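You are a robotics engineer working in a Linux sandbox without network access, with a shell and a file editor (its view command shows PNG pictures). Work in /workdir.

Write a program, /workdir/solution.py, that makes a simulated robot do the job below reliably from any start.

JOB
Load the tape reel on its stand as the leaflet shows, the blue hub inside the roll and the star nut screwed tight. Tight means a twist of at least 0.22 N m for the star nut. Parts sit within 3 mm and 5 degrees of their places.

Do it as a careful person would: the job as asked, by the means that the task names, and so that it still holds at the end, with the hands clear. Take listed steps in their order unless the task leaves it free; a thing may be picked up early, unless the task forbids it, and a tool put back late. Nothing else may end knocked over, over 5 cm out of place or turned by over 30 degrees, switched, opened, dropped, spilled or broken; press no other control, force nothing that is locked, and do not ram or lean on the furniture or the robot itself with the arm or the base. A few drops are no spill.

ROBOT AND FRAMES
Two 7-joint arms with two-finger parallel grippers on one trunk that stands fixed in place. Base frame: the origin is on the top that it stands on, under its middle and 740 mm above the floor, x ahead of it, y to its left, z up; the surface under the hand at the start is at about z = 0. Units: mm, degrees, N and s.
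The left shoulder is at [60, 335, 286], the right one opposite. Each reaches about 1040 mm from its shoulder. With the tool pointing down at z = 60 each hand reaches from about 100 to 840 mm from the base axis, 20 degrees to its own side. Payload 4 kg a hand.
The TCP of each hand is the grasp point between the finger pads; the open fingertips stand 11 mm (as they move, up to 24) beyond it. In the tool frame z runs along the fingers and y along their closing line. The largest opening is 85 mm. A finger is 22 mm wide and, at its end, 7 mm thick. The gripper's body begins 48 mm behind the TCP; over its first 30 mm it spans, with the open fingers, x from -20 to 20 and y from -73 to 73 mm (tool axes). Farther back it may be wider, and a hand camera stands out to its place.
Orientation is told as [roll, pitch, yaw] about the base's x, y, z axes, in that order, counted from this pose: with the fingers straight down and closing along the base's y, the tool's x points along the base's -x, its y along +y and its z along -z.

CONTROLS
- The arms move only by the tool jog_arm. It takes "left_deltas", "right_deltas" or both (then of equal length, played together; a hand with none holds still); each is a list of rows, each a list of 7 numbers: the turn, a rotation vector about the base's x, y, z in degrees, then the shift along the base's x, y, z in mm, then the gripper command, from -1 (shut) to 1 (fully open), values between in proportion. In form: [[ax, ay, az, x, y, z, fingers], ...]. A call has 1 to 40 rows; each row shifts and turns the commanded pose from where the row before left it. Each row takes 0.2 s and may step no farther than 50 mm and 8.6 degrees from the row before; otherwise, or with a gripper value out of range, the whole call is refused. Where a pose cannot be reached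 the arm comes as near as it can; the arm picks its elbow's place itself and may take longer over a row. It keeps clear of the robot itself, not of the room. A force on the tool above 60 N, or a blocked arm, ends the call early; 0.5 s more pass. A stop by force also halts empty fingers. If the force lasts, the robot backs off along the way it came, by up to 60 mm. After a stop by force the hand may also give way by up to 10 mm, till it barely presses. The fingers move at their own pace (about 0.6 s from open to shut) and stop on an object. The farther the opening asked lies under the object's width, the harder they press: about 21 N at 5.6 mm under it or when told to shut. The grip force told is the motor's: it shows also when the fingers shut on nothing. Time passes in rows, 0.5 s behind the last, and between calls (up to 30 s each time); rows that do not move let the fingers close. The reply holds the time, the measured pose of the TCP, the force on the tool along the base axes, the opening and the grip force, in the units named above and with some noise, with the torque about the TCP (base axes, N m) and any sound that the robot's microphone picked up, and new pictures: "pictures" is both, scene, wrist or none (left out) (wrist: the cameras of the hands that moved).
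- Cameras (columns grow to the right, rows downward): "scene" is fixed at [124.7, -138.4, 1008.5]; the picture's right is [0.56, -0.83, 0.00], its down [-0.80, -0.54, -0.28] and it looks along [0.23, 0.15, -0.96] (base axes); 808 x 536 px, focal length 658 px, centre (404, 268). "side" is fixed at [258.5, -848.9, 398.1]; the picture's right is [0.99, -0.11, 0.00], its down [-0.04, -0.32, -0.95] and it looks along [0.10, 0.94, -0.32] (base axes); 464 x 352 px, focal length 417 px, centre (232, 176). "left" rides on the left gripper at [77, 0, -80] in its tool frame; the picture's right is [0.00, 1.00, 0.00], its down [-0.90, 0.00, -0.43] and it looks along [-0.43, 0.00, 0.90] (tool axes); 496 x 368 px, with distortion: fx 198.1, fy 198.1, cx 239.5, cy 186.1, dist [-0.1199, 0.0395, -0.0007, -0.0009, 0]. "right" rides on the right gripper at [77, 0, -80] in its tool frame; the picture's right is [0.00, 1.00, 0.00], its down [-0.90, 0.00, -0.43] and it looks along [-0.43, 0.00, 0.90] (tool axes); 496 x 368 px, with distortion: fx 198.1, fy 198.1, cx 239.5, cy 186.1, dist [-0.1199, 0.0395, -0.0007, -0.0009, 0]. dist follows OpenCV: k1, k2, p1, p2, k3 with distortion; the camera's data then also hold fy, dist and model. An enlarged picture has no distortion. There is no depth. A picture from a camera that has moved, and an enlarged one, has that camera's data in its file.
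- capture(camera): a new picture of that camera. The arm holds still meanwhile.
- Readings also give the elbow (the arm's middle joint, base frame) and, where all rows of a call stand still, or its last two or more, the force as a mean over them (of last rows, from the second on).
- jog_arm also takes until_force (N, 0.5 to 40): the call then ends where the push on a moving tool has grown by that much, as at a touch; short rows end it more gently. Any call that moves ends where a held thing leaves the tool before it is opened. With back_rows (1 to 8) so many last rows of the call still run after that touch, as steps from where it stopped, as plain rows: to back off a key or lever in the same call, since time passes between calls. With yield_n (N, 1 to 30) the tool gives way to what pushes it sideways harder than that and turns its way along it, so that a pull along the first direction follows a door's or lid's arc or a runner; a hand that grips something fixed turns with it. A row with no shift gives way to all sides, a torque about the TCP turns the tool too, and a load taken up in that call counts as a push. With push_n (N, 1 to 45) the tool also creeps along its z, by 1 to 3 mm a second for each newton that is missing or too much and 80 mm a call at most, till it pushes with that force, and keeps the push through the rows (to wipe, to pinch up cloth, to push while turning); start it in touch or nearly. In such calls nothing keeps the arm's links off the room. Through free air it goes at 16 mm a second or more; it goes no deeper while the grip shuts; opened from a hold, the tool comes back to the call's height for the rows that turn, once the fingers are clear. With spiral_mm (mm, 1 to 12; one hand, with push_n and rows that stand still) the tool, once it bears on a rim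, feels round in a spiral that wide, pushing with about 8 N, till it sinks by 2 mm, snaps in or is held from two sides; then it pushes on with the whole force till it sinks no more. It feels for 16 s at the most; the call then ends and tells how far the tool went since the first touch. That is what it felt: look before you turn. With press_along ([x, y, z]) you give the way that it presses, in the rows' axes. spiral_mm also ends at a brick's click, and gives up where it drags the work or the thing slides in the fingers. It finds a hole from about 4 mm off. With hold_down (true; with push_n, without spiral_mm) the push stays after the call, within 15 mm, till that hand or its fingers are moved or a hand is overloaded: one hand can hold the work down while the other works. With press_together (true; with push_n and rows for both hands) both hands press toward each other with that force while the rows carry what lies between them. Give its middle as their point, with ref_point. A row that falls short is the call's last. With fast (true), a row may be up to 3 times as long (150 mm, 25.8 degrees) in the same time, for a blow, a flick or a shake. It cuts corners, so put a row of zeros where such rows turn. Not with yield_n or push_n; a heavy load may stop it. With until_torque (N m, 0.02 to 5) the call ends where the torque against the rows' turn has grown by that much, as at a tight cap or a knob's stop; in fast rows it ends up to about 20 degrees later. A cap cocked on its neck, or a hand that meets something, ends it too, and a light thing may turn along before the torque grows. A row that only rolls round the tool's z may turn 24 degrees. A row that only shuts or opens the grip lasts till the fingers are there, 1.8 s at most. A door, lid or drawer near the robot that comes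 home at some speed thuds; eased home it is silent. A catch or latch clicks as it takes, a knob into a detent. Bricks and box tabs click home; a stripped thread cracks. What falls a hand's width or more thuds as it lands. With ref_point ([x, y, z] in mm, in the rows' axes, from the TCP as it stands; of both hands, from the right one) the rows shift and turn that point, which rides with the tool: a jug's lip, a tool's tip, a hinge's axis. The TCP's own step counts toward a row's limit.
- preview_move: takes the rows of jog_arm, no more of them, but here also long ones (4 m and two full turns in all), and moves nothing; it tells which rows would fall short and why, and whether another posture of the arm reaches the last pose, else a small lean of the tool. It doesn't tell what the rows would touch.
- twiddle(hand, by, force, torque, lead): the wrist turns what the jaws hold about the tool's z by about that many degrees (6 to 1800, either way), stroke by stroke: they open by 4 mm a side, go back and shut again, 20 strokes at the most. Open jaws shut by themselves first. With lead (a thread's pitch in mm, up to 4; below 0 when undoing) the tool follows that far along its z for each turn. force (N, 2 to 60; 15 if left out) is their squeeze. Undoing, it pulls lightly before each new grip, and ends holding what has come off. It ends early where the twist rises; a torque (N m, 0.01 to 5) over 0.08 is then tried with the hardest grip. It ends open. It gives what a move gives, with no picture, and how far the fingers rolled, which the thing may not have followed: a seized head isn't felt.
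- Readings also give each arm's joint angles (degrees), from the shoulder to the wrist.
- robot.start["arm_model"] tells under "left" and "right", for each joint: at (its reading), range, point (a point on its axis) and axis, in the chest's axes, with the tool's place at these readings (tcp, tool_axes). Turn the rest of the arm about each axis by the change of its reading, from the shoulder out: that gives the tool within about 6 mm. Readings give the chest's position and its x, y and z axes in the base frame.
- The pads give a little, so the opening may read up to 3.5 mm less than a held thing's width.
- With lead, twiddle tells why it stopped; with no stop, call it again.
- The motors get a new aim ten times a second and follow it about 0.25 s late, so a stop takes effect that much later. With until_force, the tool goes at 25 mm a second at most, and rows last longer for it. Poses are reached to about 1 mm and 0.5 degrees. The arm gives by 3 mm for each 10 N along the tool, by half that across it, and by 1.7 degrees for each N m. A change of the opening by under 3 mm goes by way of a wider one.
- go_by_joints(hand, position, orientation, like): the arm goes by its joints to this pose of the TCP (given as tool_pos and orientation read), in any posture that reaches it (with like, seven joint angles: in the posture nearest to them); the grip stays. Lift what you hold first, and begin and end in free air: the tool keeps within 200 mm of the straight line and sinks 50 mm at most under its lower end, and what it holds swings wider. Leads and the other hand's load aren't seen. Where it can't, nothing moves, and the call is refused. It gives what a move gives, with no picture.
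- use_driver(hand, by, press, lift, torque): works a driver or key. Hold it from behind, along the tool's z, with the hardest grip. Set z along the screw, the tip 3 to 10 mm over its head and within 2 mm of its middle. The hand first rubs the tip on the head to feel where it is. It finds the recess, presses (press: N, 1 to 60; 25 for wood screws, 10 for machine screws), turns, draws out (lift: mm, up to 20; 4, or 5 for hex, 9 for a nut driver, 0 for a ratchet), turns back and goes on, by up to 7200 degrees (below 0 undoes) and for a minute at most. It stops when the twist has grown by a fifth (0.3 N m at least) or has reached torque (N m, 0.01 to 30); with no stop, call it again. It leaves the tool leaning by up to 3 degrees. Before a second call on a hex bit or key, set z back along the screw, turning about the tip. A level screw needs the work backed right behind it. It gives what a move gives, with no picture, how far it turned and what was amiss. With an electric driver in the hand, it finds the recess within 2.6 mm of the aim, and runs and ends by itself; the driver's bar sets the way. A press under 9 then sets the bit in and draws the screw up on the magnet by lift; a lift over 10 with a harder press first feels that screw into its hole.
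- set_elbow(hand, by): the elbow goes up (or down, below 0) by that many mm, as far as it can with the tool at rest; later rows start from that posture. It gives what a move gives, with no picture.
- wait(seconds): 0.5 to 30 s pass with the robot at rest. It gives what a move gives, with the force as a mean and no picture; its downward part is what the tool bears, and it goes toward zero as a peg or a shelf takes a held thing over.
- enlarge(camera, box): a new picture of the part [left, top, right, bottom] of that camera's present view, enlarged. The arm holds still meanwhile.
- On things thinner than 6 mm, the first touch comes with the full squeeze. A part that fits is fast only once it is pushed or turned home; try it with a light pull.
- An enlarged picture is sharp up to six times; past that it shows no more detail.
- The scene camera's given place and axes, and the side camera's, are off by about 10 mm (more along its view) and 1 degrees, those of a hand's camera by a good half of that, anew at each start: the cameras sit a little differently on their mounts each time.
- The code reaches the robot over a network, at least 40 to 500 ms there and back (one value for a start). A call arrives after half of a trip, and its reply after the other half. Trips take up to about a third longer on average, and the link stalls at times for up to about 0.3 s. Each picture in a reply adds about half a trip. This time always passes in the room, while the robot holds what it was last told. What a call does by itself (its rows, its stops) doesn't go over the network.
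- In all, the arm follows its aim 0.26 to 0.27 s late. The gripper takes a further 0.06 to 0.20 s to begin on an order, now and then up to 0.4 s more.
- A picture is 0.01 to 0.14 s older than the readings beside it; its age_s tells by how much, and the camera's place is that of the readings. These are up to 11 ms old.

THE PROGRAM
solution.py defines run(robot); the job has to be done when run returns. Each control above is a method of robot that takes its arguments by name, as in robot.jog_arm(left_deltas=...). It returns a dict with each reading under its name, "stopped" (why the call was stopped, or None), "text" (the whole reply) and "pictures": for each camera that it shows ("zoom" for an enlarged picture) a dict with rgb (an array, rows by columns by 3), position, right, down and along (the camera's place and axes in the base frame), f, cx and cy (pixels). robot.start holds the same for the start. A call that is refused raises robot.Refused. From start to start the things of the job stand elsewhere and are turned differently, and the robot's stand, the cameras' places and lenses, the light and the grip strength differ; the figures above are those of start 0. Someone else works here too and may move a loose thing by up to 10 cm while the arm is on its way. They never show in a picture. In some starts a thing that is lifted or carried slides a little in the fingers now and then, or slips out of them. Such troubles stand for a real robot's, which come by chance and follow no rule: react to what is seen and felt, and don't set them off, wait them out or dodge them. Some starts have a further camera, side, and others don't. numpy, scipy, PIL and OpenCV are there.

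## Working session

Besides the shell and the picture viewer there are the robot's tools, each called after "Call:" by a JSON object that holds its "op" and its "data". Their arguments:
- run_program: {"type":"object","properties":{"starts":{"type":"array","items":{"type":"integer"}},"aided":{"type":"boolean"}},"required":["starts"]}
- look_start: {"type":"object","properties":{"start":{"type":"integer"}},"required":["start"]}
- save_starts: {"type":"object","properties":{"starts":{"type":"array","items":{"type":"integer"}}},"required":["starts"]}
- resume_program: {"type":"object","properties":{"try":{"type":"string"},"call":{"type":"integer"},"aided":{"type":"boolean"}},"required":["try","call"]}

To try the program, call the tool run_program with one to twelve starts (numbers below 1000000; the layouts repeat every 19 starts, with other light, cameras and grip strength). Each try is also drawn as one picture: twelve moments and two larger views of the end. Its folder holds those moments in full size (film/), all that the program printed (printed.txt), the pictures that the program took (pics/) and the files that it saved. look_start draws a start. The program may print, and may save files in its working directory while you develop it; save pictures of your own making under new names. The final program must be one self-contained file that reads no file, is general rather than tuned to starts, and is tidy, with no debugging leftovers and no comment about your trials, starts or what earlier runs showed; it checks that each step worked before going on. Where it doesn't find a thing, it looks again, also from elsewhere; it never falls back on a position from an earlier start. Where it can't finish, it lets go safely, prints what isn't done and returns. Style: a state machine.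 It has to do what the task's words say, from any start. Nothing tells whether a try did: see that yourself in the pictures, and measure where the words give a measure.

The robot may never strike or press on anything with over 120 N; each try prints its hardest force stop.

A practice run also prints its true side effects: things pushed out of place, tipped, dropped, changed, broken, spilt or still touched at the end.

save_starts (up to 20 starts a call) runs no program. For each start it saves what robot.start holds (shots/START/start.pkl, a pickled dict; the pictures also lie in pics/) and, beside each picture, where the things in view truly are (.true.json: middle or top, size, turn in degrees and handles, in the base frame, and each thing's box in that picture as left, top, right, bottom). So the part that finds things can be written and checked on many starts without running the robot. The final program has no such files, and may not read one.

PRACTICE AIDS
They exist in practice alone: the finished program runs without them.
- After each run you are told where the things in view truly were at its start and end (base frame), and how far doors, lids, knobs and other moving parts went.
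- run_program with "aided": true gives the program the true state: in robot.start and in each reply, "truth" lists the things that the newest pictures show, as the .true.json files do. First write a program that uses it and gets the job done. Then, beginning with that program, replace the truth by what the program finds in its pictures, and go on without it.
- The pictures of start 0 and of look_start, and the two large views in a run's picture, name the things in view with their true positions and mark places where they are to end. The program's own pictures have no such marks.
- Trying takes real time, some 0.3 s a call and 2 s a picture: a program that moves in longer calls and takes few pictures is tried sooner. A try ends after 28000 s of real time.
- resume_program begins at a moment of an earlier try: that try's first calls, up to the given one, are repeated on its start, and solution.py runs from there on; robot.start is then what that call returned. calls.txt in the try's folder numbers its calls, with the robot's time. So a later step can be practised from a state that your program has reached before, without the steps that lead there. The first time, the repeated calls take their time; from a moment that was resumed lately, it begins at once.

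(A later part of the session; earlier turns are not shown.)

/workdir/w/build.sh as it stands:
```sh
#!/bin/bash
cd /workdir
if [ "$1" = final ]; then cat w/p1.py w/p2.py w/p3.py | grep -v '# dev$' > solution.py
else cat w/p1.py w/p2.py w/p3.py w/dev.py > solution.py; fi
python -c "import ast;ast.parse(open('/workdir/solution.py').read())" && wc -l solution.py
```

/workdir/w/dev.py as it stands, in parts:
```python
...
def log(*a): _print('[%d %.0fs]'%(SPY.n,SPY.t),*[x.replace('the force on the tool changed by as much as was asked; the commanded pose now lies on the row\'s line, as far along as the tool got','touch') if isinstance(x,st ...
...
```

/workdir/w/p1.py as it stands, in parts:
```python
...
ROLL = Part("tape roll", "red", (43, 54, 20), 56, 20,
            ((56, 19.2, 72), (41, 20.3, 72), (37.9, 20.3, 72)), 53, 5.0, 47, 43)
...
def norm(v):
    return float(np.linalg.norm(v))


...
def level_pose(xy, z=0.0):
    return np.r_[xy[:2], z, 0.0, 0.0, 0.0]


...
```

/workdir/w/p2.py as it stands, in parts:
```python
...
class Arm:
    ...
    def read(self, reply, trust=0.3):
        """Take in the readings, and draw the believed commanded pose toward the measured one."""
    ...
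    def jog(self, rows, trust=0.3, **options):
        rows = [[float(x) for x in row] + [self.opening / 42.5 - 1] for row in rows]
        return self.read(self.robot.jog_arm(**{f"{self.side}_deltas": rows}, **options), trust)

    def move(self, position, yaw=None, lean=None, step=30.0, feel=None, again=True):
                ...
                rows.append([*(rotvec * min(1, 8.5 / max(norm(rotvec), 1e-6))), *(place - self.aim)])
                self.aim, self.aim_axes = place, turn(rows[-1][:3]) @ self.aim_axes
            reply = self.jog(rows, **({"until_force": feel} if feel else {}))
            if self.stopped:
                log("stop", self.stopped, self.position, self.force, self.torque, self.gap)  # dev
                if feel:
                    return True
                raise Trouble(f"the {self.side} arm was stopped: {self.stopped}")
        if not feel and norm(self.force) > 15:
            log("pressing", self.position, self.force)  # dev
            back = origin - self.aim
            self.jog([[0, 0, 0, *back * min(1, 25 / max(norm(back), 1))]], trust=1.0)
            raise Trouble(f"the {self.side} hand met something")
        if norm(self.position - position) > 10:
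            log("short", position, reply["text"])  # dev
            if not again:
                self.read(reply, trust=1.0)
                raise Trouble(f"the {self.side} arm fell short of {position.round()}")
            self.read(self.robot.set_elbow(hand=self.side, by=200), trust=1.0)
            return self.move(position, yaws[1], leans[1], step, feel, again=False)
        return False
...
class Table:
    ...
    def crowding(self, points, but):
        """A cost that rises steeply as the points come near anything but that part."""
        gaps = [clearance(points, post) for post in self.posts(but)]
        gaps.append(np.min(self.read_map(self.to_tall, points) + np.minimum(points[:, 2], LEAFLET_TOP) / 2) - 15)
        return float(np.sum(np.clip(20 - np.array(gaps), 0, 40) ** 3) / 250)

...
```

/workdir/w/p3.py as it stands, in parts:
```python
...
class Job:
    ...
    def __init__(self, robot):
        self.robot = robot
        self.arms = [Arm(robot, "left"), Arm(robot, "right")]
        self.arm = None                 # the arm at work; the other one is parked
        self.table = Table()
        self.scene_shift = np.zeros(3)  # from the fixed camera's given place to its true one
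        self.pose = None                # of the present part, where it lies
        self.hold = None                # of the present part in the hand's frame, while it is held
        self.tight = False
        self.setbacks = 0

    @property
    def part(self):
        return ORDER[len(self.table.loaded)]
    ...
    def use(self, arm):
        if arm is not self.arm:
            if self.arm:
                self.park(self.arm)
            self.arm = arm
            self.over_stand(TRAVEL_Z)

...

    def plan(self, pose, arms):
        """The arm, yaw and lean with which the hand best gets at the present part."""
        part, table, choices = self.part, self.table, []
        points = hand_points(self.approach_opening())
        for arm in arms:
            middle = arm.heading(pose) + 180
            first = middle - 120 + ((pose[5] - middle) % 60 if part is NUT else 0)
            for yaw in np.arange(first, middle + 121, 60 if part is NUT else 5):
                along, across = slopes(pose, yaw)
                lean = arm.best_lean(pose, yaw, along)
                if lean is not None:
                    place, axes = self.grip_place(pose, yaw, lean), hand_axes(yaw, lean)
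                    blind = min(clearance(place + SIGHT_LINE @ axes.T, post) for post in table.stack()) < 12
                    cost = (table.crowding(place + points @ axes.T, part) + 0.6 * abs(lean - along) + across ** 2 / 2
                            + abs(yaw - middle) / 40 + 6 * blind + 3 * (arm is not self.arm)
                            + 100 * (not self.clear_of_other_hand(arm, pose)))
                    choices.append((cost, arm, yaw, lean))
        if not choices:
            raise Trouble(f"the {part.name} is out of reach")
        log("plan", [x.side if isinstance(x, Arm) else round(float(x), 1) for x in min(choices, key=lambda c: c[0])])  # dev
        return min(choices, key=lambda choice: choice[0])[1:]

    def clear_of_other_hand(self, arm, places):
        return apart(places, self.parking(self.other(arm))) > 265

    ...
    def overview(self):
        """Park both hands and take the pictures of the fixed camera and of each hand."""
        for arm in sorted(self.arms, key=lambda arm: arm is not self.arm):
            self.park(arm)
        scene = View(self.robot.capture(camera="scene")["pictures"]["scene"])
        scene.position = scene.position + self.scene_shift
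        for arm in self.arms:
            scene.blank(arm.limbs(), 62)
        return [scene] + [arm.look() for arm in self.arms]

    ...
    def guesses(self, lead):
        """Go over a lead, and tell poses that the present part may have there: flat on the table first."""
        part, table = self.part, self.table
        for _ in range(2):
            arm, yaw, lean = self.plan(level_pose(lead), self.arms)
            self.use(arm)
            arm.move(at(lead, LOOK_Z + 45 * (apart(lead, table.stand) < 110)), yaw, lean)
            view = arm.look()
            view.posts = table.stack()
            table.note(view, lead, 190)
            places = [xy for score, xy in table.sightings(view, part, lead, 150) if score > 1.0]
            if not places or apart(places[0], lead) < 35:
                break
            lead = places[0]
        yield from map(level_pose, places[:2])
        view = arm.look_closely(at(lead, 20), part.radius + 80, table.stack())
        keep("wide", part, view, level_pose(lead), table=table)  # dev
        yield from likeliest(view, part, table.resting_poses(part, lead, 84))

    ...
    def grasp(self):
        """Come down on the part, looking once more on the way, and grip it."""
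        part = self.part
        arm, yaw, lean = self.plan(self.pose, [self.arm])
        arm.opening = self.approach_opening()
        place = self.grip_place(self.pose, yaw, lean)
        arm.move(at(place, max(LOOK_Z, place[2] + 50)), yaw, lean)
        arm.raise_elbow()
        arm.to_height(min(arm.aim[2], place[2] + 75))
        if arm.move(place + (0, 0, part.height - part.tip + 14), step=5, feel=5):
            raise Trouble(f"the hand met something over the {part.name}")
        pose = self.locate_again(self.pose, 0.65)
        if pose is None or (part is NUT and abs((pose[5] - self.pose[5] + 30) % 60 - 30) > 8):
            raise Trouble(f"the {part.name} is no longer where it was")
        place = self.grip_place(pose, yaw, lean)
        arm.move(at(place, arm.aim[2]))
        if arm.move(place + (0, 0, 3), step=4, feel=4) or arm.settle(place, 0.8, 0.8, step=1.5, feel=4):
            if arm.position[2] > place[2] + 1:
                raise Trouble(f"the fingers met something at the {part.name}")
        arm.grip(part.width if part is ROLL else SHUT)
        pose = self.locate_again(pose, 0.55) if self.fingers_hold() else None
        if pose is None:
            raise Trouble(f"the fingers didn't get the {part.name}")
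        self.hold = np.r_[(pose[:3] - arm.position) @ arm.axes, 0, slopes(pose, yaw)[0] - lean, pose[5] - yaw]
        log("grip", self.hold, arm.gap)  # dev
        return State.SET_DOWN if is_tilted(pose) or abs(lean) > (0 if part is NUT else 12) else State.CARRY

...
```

View /workdir/w/t.png

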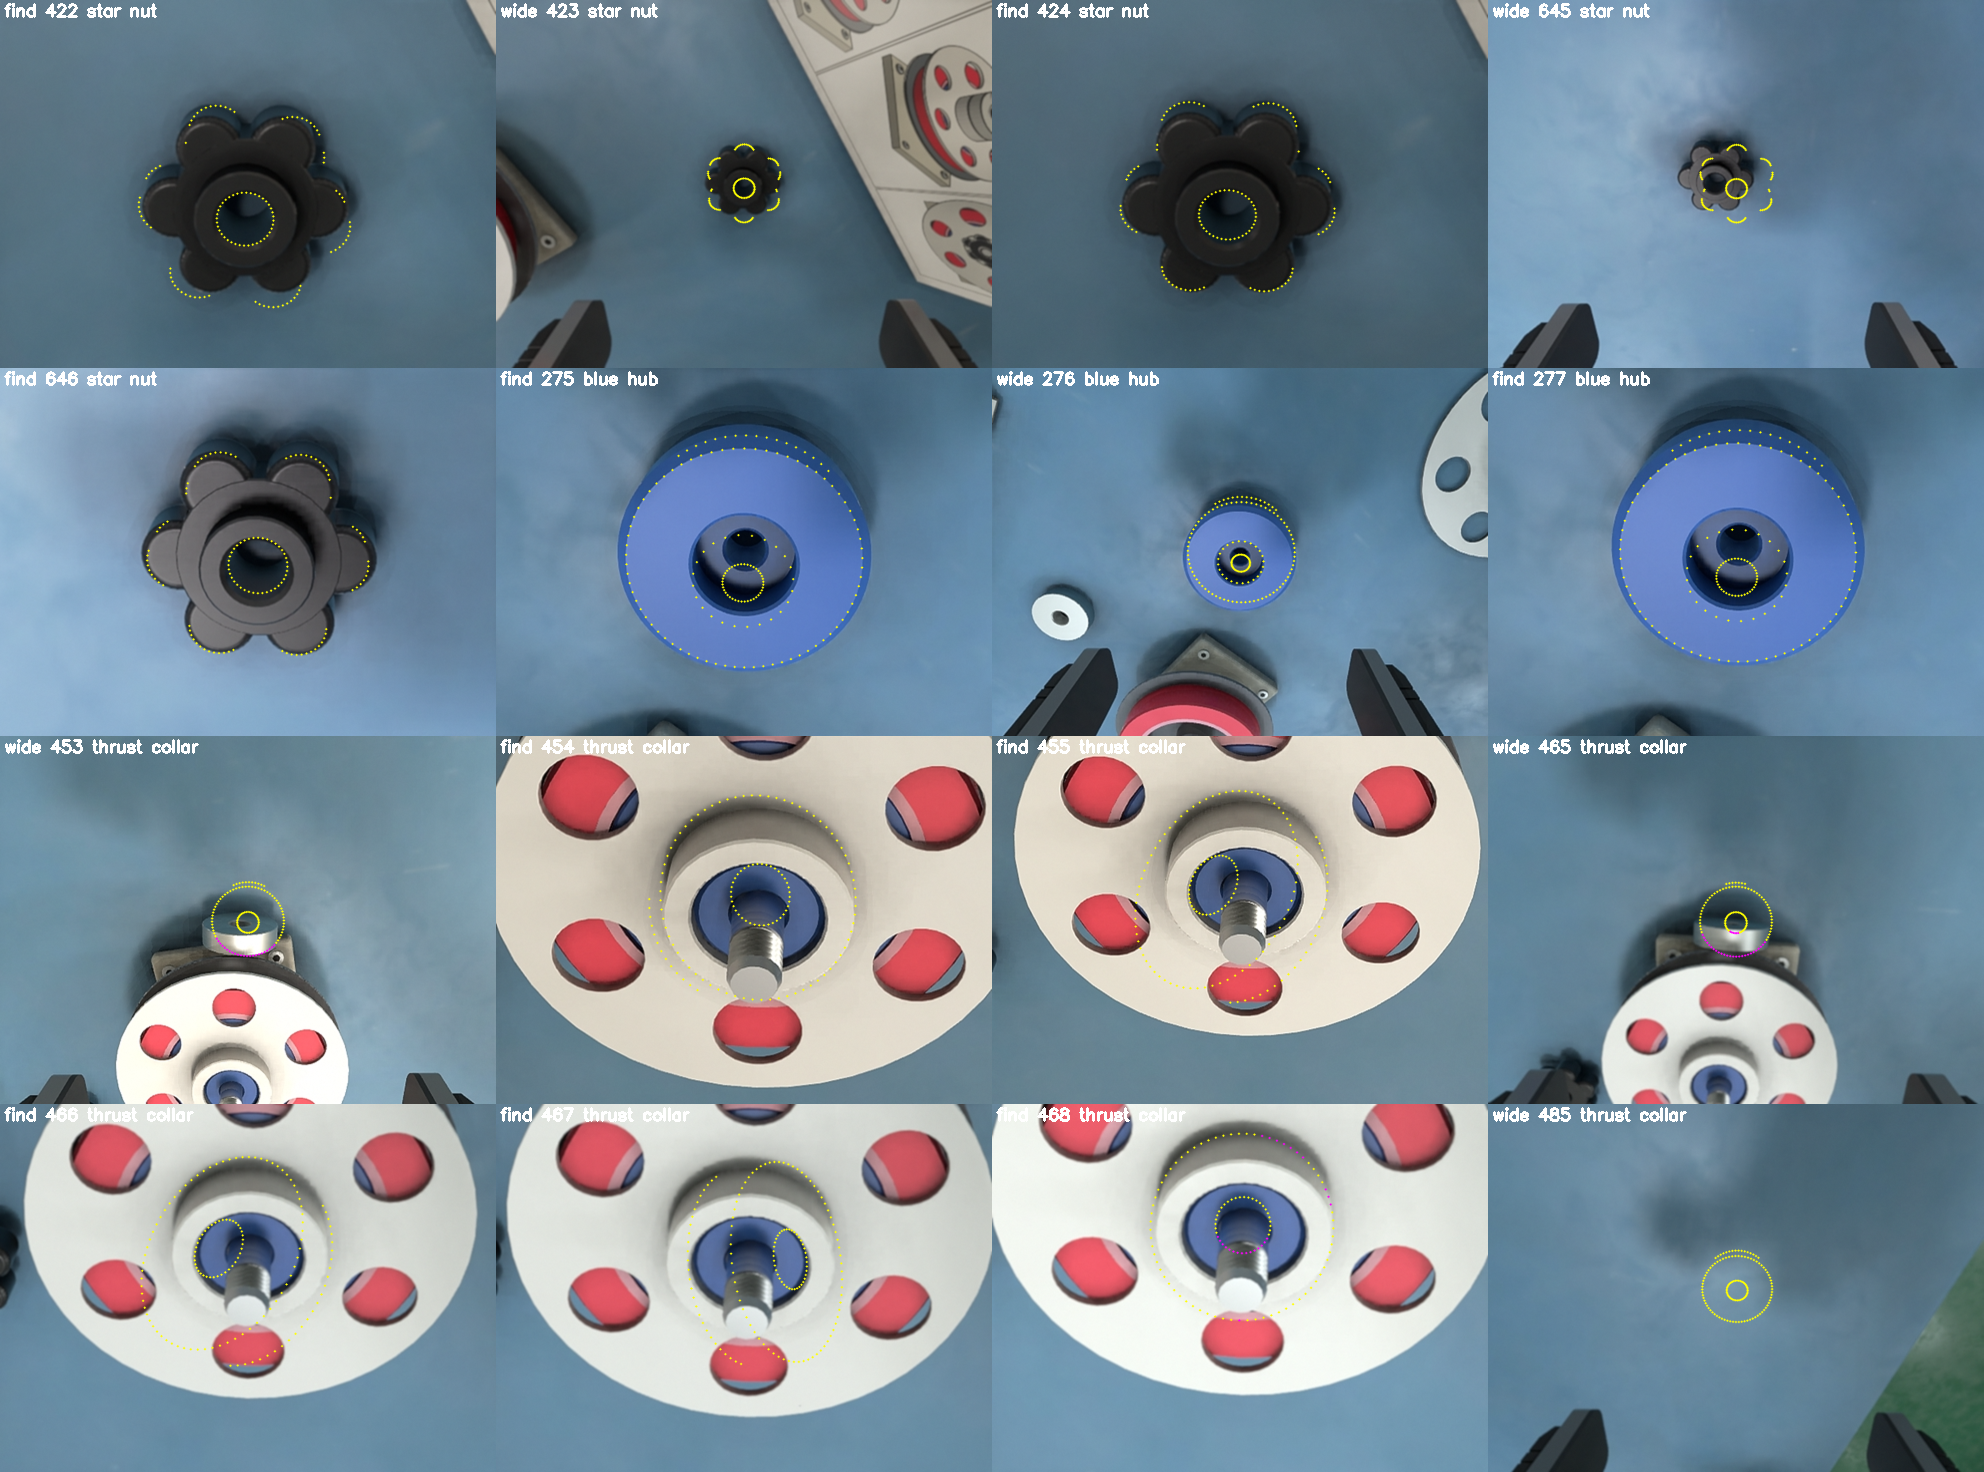

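```bash
cd /workdir && python - <<'E'
def sub(p,a,b):
    assert p.count(a)==1,(p.count(a),a)
    return p.replace(a,b)
p=open('w/p2.py').read()
p=sub(p,'''        if not feel and norm(self.force) > 15:
            log("pressing", self.position, self.force)  # dev
            back = origin - self.aim
            self.jog([[0, 0, 0, *back * min(1, 25 / max(norm(back), 1))]], trust=1.0)
''','''        back = (origin - position) / max(norm(origin - position), 1)
        if feel and self.force @ back > feel + 1:
            log("bearing", self.position, self.force)  # dev
            return True
        if not feel and norm(self.force) > 15:
            log("pressing", self.position, self.force)  # dev
            self.jog([[0, 0, 0, *back * min(25, norm(origin - position))]], trust=1.0)
''')
open('w/p2.py','w').write(p)
p=open('w/p3.py').read()
p=sub(p,'''        self.tight = False
        self.setbacks = 0

''','''        self.tight = False
        self.setbacks = 0
        self.grips = []                 # the arm and yaw of each grip tried on the present part

''')
p=sub(p,'''                    cost = (table.crowding(place + points @ axes.T, part) + 0.6 * abs(lean - along) + across ** 2 / 2
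                            + abs(yaw - middle) / 40 + 6 * blind + 3 * (arm is not self.arm)
                            + 100 * (not self.clear_of_other_hand(arm, pose)))
''','''                    tried = sum(arm is other and abs(yaw - before) < 25 for other, before in self.grips[1:])
                    cost = (table.crowding(place + points @ axes.T, part)
                            + (2.0 if part is ROLL else 0.6) * abs(lean - along) + across ** 2 / 2
                            + abs(yaw - middle) / 40 + 6 * blind + 3 * (arm is not self.arm) + 4 * tried
                            + 100 * (not self.clear_of_other_hand(arm, pose)))
''')
p=sub(p,'def plan(self, pose, arms):','def plan(self, pose):')
p=sub(p,'        for arm in arms:\n            middle','        for arm in self.arms:\n            middle')
p=sub(p,'self.plan(level_pose(lead), self.arms)','self.plan(level_pose(lead))')
p=sub(p,'''        arm, yaw, lean = self.plan(self.pose, [self.arm])
''','''        arm, yaw, lean = self.plan(self.pose)
        self.use(arm)
        self.grips.append((arm, yaw))
''')
p=sub(p,'''                self.setbacks = 0
                return''','''                self.setbacks, self.grips = 0, []
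                return''')
open('w/p3.py','w').write(p)
E
w/build.sh
```

```text
1466 solution.py
```

Call:
{"op": "run_program", "data": {"starts": [22,23,24,25,26,27,28,29,30,31,32,33], "aided": true}}

```text
start 22: the program ran to its end; ended at 657 s after 304 calls; force stops 0; side effects: none; picture: runs/022_start22/film.png
truly, at the start (base frame, mm): cork brake ring middle [430.0, 130.0, 5.0], turned -133.0 degrees; grey flange middle [248.0, 307.0, 8.0], turned -81.0 degrees; fresh tape roll middle [448.0, 277.0, 10.0], turned -73.0 degrees; blue core hub middle [205.0, -13.0, 17.0], turned -1.0 degrees; white flange middle [296.0, -269.0, 8.0], turned -111.0 degrees; thrust collar middle [210.0, 133.0, 6.0], turned 38.0 degrees; star nut middle [469.0, -86.0, 11.0], turned 3.0 degrees; leaflet middle [659.0, 33.0, 133.0], turned -86.0 degrees
truly, at the end (base frame, mm): cork brake ring middle [332.0, 90.0, 35.0], turned -133.0 degrees; grey flange middle [332.0, 90.0, 48.0], turned -82.0 degrees; fresh tape roll middle [332.0, 90.0, 53.0], turned -73.0 degrees; blue core hub middle [332.0, 90.0, 60.0], turned 3.0 degrees; white flange middle [332.0, 90.0, 71.0], turned -111.0 degrees; thrust collar middle [332.0, 90.0, 85.0], turned 37.0 degrees; star nut middle [332.0, 90.0, 101.0], turned 55.0 degrees
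[304] The reel is loaded and the star nut is tight.

start 23: the program ran to its end; ended at 675 s after 291 calls; force stops 0; side effects: none; picture: runs/022_start23/film.png
truly, at the start (base frame, mm): cork brake ring middle [276.0, 242.0, 5.0], turned 146.0 degrees; grey flange middle [361.0, 388.0, 8.0], turned -94.0 degrees; fresh tape roll middle [410.0, 229.0, 10.0], turned -91.0 degrees; blue core hub middle [186.0, 89.0, 17.0], turned -152.0 degrees; white flange middle [574.0, -203.0, 8.0], turned 132.0 degrees; thrust collar middle [445.0, -48.0, 6.0], turned 104.0 degrees; star nut middle [414.0, 62.0, 11.0], turned -19.0 degrees; leaflet middle [632.0, 155.0, 133.0], turned -81.0 degrees
truly, at the end (base frame, mm): cork brake ring middle [332.0, 90.0, 35.0], turned 144.0 degrees; grey flange middle [332.0, 90.0, 48.0], turned -95.0 degrees; fresh tape roll middle [332.0, 90.0, 53.0], turned -91.0 degrees; blue core hub middle [332.0, 90.0, 60.0], turned -152.0 degrees; white flange middle [332.0, 91.0, 71.0], turned 132.0 degrees; thrust collar middle [332.0, 90.0, 85.0], turned 103.0 degrees; star nut middle [332.0, 90.0, 101.0], turned 95.0 degrees
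[291] The reel is loaded and the star nut is tight.

start 24: the program ran to its end; ended at 682 s after 308 calls; force stops 0; side effects: none; picture: runs/022_start24/film.png
truly, at the start (base frame, mm): cork brake ring middle [421.0, 99.0, 5.0], turned -20.0 degrees; grey flange middle [241.0, -217.0, 8.0], turned 22.0 degrees; fresh tape roll middle [312.0, 98.0, 10.0], turned -174.0 degrees; blue core hub middle [529.0, -209.0, 17.0], turned 30.0 degrees; white flange middle [756.0, 171.0, 8.0], turned 175.0 degrees; thrust collar middle [568.0, -48.0, 6.0], turned -49.0 degrees; star nut middle [596.0, 49.0, 11.0], turned -105.0 degrees; leaflet middle [408.0, 313.0, 133.0], turned -5.0 degrees
truly, at the end (base frame, mm): cork brake ring middle [460.0, -18.0, 35.0], turned -19.0 degrees; grey flange middle [460.0, -18.0, 48.0], turned 22.0 degrees; fresh tape roll middle [460.0, -18.0, 53.0], turned -174.0 degrees; blue core hub middle [460.0, -18.0, 60.0], turned 31.0 degrees; white flange middle [459.0, -18.0, 71.0], turned 175.0 degrees; thrust collar middle [460.0, -18.0, 85.0], turned -49.0 degrees; star nut middle [460.0, -18.0, 101.0], turned -129.0 degrees; leaflet middle [405.0, 317.0, 133.0], turned -4.0 degrees
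[35] survey: the left camera doesn't make out the stand's screws
[308] The reel is loaded and the star nut is tight.

start 25: the program ran to its end; ended at 699 s after 306 calls; force stops 0; side effects: none; picture: runs/022_start25/film.png
truly, at the start (base frame, mm): cork brake ring middle [434.0, -139.0, 5.0], turned 36.0 degrees; grey flange middle [191.0, -7.0, 8.0], turned -40.0 degrees; fresh tape roll middle [426.0, 119.0, 10.0], turned -179.0 degrees; blue core hub middle [680.0, -101.0, 17.0], turned -106.0 degrees; white flange middle [731.0, 70.0, 8.0], turned -104.0 degrees; thrust collar middle [560.0, 83.0, 6.0], turned 33.0 degrees; star nut middle [517.0, -150.0, 11.0], turned 145.0 degrees; leaflet middle [435.0, 317.0, 133.0], turned -4.0 degrees
truly, at the end (base frame, mm): cork brake ring middle [460.0, -18.0, 35.0], turned 35.0 degrees; grey flange middle [460.0, -18.0, 48.0], turned -40.0 degrees; fresh tape roll middle [460.0, -18.0, 53.0], turned -179.0 degrees; blue core hub middle [460.0, -18.0, 60.0], turned -114.0 degrees; white flange middle [460.0, -18.0, 71.0], turned -104.0 degrees; thrust collar middle [460.0, -18.0, 85.0], turned 40.0 degrees; star nut middle [460.0, -18.0, 101.0], turned 177.0 degrees; leaflet middle [435.0, 317.0, 133.0], turned -4.0 degrees
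[139] carry: the right arm was stopped: stopped in row 7 (right hand): the held thing left the tool; the commanded pose is now the measured one
[306] The reel is loaded and the star nut is tight.

start 26: the program ran to its end; ended at 685 s after 326 calls; force stops 0; side effects: none; picture: runs/022_start26/film.png
truly, at the start (base frame, mm): cork brake ring middle [465.0, 214.0, 5.0], turned -2.0 degrees; grey flange middle [420.0, 380.0, 8.0], turned 26.0 degrees; fresh tape roll middle [447.0, -7.0, 10.0], turned 81.0 degrees; blue core hub middle [230.0, 192.0, 17.0], turned -118.0 degrees; white flange middle [306.0, -226.0, 8.0], turned 16.0 degrees; thrust collar middle [196.0, -33.0, 6.0], turned -146.0 degrees; star nut middle [211.0, 76.0, 11.0], turned -17.0 degrees; leaflet middle [654.0, 117.0, 133.0], turned -90.0 degrees
truly, at the end (base frame, mm): cork brake ring middle [332.0, 90.0, 35.0], turned -3.0 degrees; grey flange middle [332.0, 90.0, 48.0], turned 22.0 degrees; fresh tape roll middle [332.0, 90.0, 53.0], turned 81.0 degrees; blue core hub middle [332.0, 90.0, 60.0], turned -118.0 degrees; white flange middle [331.0, 90.0, 71.0], turned 12.0 degrees; thrust collar middle [332.0, 90.0, 85.0], turned -148.0 degrees; star nut middle [332.0, 90.0, 101.0], turned -84.0 degrees
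[51] carry: the left arm was stopped: stopped in row 7 (left hand): the held thing left the tool; the commanded pose is now the measured one
[102] carry: the left arm was stopped: stopped in row 9 (left hand): the held thing left the tool; the commanded pose is now the measured one
[213] carry: the right arm was stopped: stopped in row 6 (right hand): the held thing left the tool; the commanded pose is now the measured one
[326] The reel is loaded and the star nut is tight.

start 27: the program ran to its end; ended at 772 s after 364 calls; force stops 0; side effects: none; picture: runs/022_start27/film.png
truly, at the start (base frame, mm): cork brake ring middle [440.0, 93.0, 5.0], turned 147.0 degrees; grey flange middle [446.0, 424.0, 8.0], turned 107.0 degrees; fresh tape roll middle [216.0, 242.0, 10.0], turned 35.0 degrees; blue core hub middle [156.0, 92.0, 17.0], turned -10.0 degrees; white flange middle [477.0, -276.0, 8.0], turned 40.0 degrees; thrust collar middle [153.0, 0.0, 6.0], turned 147.0 degrees; star nut middle [371.0, 211.0, 11.0], turned -102.0 degrees; leaflet middle [660.0, 61.0, 133.0], turned -93.0 degrees
truly, at the end (base frame, mm): cork brake ring middle [332.0, 90.0, 35.0], turned 159.0 degrees; grey flange middle [332.0, 90.0, 48.0], turned 109.0 degrees; fresh tape roll middle [332.0, 90.0, 53.0], turned 35.0 degrees; blue core hub middle [332.0, 90.0, 60.0], turned -10.0 degrees; white flange middle [332.0, 91.0, 71.0], turned 43.0 degrees; thrust collar middle [332.0, 90.0, 85.0], turned 158.0 degrees; star nut middle [332.0, 90.0, 101.0], turned 176.0 degrees
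[49] carry: the left arm was stopped: stopped in row 7 (left hand): the held thing left the tool; the commanded pose is now the measured one
[58] verify: the cork ring isn't on the spindle
[99] carry: the left arm was stopped: stopped in row 8 (left hand): the held thing left the tool; the commanded pose is now the measured one
[256] carry: the right arm was stopped: stopped in row 6 (right hand): the held thing left the tool; the commanded pose is now the measured one
[364] The reel is loaded and the star nut is tight.

start 28: the program ran to its end; ended at 706 s after 344 calls; force stops 0; side effects: none; picture: runs/022_start28/film.png
truly, at the start (base frame, mm): cork brake ring middle [185.0, 222.0, 5.0], turned 135.0 degrees; grey flange middle [271.0, 467.0, 8.0], turned -60.0 degrees; fresh tape roll middle [384.0, 297.0, 10.0], turned 94.0 degrees; blue core hub middle [400.0, 160.0, 17.0], turned -138.0 degrees; white flange middle [324.0, -286.0, 8.0], turned 34.0 degrees; thrust collar middle [377.0, -62.0, 6.0], turned -134.0 degrees; star nut middle [285.0, -12.0, 11.0], turned 147.0 degrees; leaflet middle [580.0, 67.0, 133.0], turned -89.0 degrees
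truly, at the end (base frame, mm): cork brake ring middle [282.0, 140.0, 35.0], turned 135.0 degrees; grey flange middle [282.0, 140.0, 48.0], turned -59.0 degrees; fresh tape roll middle [282.0, 140.0, 53.0], turned 94.0 degrees; blue core hub middle [282.0, 140.0, 60.0], turned -138.0 degrees; white flange middle [282.0, 140.0, 71.0], turned 33.0 degrees; thrust collar middle [282.0, 140.0, 85.0], turned -134.0 degrees; star nut middle [282.0, 140.0, 101.0], turned 165.0 degrees
[107] carry: the left arm fell short of [80. 50. 54.]
[344] The reel is loaded and the star nut is tight.

start 29: the program ran to its end; ended at 668 s after 291 calls; force stops 0; side effects: none; picture: runs/022_start29/film.png
truly, at the start (base frame, mm): cork brake ring middle [511.0, -98.0, 5.0], turned 98.0 degrees; grey flange middle [713.0, 148.0, 8.0], turned -120.0 degrees; fresh tape roll middle [695.0, -48.0, 10.0], turned 180.0 degrees; blue core hub middle [551.0, 127.0, 17.0], turned 129.0 degrees; white flange middle [241.0, -60.0, 8.0], turned 21.0 degrees; thrust collar middle [398.0, 127.0, 6.0], turned 141.0 degrees; star nut middle [392.0, -25.0, 11.0], turned -24.0 degrees; leaflet middle [500.0, -320.0, 133.0], turned -177.0 degrees
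truly, at the end (base frame, mm): cork brake ring middle [540.0, 18.0, 35.0], turned 97.0 degrees; grey flange middle [540.0, 18.0, 48.0], turned -121.0 degrees; fresh tape roll middle [540.0, 18.0, 53.0], turned 179.0 degrees; blue core hub middle [540.0, 18.0, 60.0], turned 128.0 degrees; white flange middle [539.0, 18.0, 71.0], turned 21.0 degrees; thrust collar middle [540.0, 18.0, 85.0], turned 140.0 degrees; star nut middle [540.0, 18.0, 101.0], turned 4.0 degrees; leaflet middle [500.0, -320.0, 133.0], turned -177.0 degrees
[291] The reel is loaded and the star nut is tight.

start 30: the program ran to its end; ended at 709 s after 342 calls; force stops 0; side effects: none; picture: runs/022_start30/film.png
truly, at the start (base frame, mm): cork brake ring middle [173.0, 243.0, 5.0], turned 30.0 degrees; grey flange middle [316.0, 420.0, 8.0], turned -103.0 degrees; fresh tape roll middle [422.0, 250.0, 10.0], turned -90.0 degrees; blue core hub middle [221.0, -26.0, 17.0], turned -173.0 degrees; white flange middle [447.0, -217.0, 8.0], turned -132.0 degrees; thrust collar middle [234.0, 125.0, 6.0], turned -36.0 degrees; star nut middle [471.0, 106.0, 11.0], turned -116.0 degrees; leaflet middle [668.0, 119.0, 133.0], turned -86.0 degrees
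truly, at the end (base frame, mm): cork brake ring middle [332.0, 90.0, 35.0], turned 30.0 degrees; grey flange middle [332.0, 90.0, 48.0], turned -102.0 degrees; fresh tape roll middle [332.0, 90.0, 53.0], turned -90.0 degrees; blue core hub middle [332.0, 90.0, 60.0], turned -173.0 degrees; white flange middle [333.0, 90.0, 71.0], turned -132.0 degrees; thrust collar middle [332.0, 90.0, 85.0], turned -36.0 degrees; star nut middle [332.0, 90.0, 101.0], turned -123.0 degrees
[89] grasp: the grey flange is no longer where it was
[112] carry: the left arm fell short of [111.  60.  51.]
[342] The reel is loaded and the star nut is tight.

start 31: the program ran to its end; ended at 688 s after 317 calls; force stops 0; side effects: none; picture: runs/022_start31/film.png
truly, at the start (base frame, mm): cork brake ring middle [440.0, -192.0, 5.0], turned -87.0 degrees; grey flange middle [211.0, -185.0, 8.0], turned -159.0 degrees; fresh tape roll middle [244.0, 66.0, 10.0], turned 13.0 degrees; blue core hub middle [702.0, -13.0, 17.0], turned 71.0 degrees; white flange middle [866.0, -69.0, 8.0], turned -130.0 degrees; thrust collar middle [599.0, -104.0, 6.0], turned -109.0 degrees; star nut middle [378.0, 95.0, 11.0], turned -157.0 degrees; leaflet middle [529.0, 281.0, 133.0], turned -3.0 degrees
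truly, at the end (base frame, mm): cork brake ring middle [460.0, -18.0, 35.0], turned -86.0 degrees; grey flange middle [460.0, -18.0, 48.0], turned -158.0 degrees; fresh tape roll middle [460.0, -18.0, 53.0], turned 14.0 degrees; blue core hub middle [460.0, -18.0, 60.0], turned 72.0 degrees; white flange middle [460.0, -19.0, 71.0], turned -130.0 degrees; thrust collar middle [460.0, -18.0, 85.0], turned -111.0 degrees; star nut middle [460.0, -18.0, 101.0], turned -123.0 degrees; leaflet middle [529.0, 281.0, 133.0], turned -3.0 degrees
[317] The reel is loaded and the star nut is tight.

start 32: the program ran to its end; ended at 715 s after 339 calls; force stops 0; side effects: none; picture: runs/022_start32/film.png
truly, at the start (base frame, mm): cork brake ring middle [237.0, 26.0, 5.0], turned 84.0 degrees; grey flange middle [188.0, 293.0, 8.0], turned -89.0 degrees; fresh tape roll middle [408.0, 276.0, 10.0], turned 179.0 degrees; blue core hub middle [344.0, -51.0, 17.0], turned 88.0 degrees; white flange middle [300.0, -219.0, 8.0], turned -131.0 degrees; thrust collar middle [474.0, 90.0, 6.0], turned -161.0 degrees; star nut middle [191.0, 113.0, 11.0], turned -164.0 degrees; leaflet middle [643.0, 199.0, 133.0], turned -82.0 degrees
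truly, at the end (base frame, mm): cork brake ring middle [332.0, 90.0, 35.0], turned 84.0 degrees; grey flange middle [332.0, 90.0, 48.0], turned -90.0 degrees; fresh tape roll middle [332.0, 90.0, 53.0], turned 179.0 degrees; blue core hub middle [332.0, 90.0, 60.0], turned 87.0 degrees; white flange middle [332.0, 90.0, 71.0], turned -136.0 degrees; thrust collar middle [332.0, 90.0, 85.0], turned -161.0 degrees; star nut middle [332.0, 90.0, 101.0], turned -123.0 degrees
[339] The reel is loaded and the star nut is tight.

start 33: the program ran to its end; ended at 714 s after 304 calls; force stops 0; side effects: none; picture: runs/022_start33/film.png
truly, at the start (base frame, mm): cork brake ring middle [186.0, 198.0, 5.0], turned 155.0 degrees; grey flange middle [253.0, 439.0, 8.0], turned 0.0 degrees; fresh tape roll middle [451.0, 232.0, 10.0], turned 8.0 degrees; blue core hub middle [399.0, 95.0, 17.0], turned -131.0 degrees; white flange middle [370.0, -172.0, 8.0], turned 26.0 degrees; thrust collar middle [408.0, 425.0, 6.0], turned -138.0 degrees; star nut middle [143.0, 30.0, 11.0], turned 102.0 degrees; leaflet middle [648.0, 248.0, 133.0], turned -95.0 degrees
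truly, at the end (base frame, mm): cork brake ring middle [332.0, 190.0, 35.0], turned 154.0 degrees; grey flange middle [332.0, 190.0, 48.0], turned 0.0 degrees; fresh tape roll middle [332.0, 190.0, 53.0], turned 8.0 degrees; blue core hub middle [332.0, 190.0, 60.0], turned -131.0 degrees; white flange middle [333.0, 190.0, 71.0], turned 26.0 degrees; thrust collar middle [332.0, 190.0, 85.0], turned -139.0 degrees; star nut middle [332.0, 190.0, 101.0], turned -167.0 degrees
[304] The reel is loaded and the star nut is tight.
```

```bash
cd /workdir; ls; ls w; cat w/build.sh; wc -l w/p1.py w/p2.py w/p3.py w/dev.py; ls runs | tail -30
```

```text
pics
runs
shots
solution.py
start0
w
a.py
b.py
build.sh
c.py
cal.py
cal2.py
cal3.py
collect.py
d.py
dev.py
e.py
f.py
g.py
h.py
i.py
j.py
k.py
lay.py
leaf.png
lib0.py
m0.png
m1.png
m2.png
m3.png
m4.png
p1.py
p1_b.py
p1_old.py
p2.py
p2_b.py
p2_old.py
p3.py
p3_b.py
parts.pkl
refit.py
rim.py
show.py
side.png
st.py
stands.pkl
t.png
t1.py
t2.py
tiles.pkl
wrong.py
x_drop.py
x_nut.py
xlib.py
#!/bin/bash
cd /workdir
if [ "$1" = final ]; then cat w/p1.py w/p2.py w/p3.py | grep -v '# dev$' > solution.py
else cat w/p1.py w/p2.py w/p3.py w/dev.py > solution.py; fi
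python -c "import ast;ast.parse(open('/workdir/solution.py').read())" && wc -l solution.py
  497 w/p1.py
  338 w/p2.py
  585 w/p3.py
   46 w/dev.py
 1466 total
020_start20
020_start21
020_start3
020_start5
020_start7
020_start9
021_start0
021_start1
021_start10
021_start11
021_start12
021_start13
021_start14
021_start18
021_start2
021_start4
021_start6
021_start8
022_start22
022_start23
022_start24
022_start25
022_start26
022_start27
022_start28
022_start29
022_start30
022_start31
022_start32
022_start33
```

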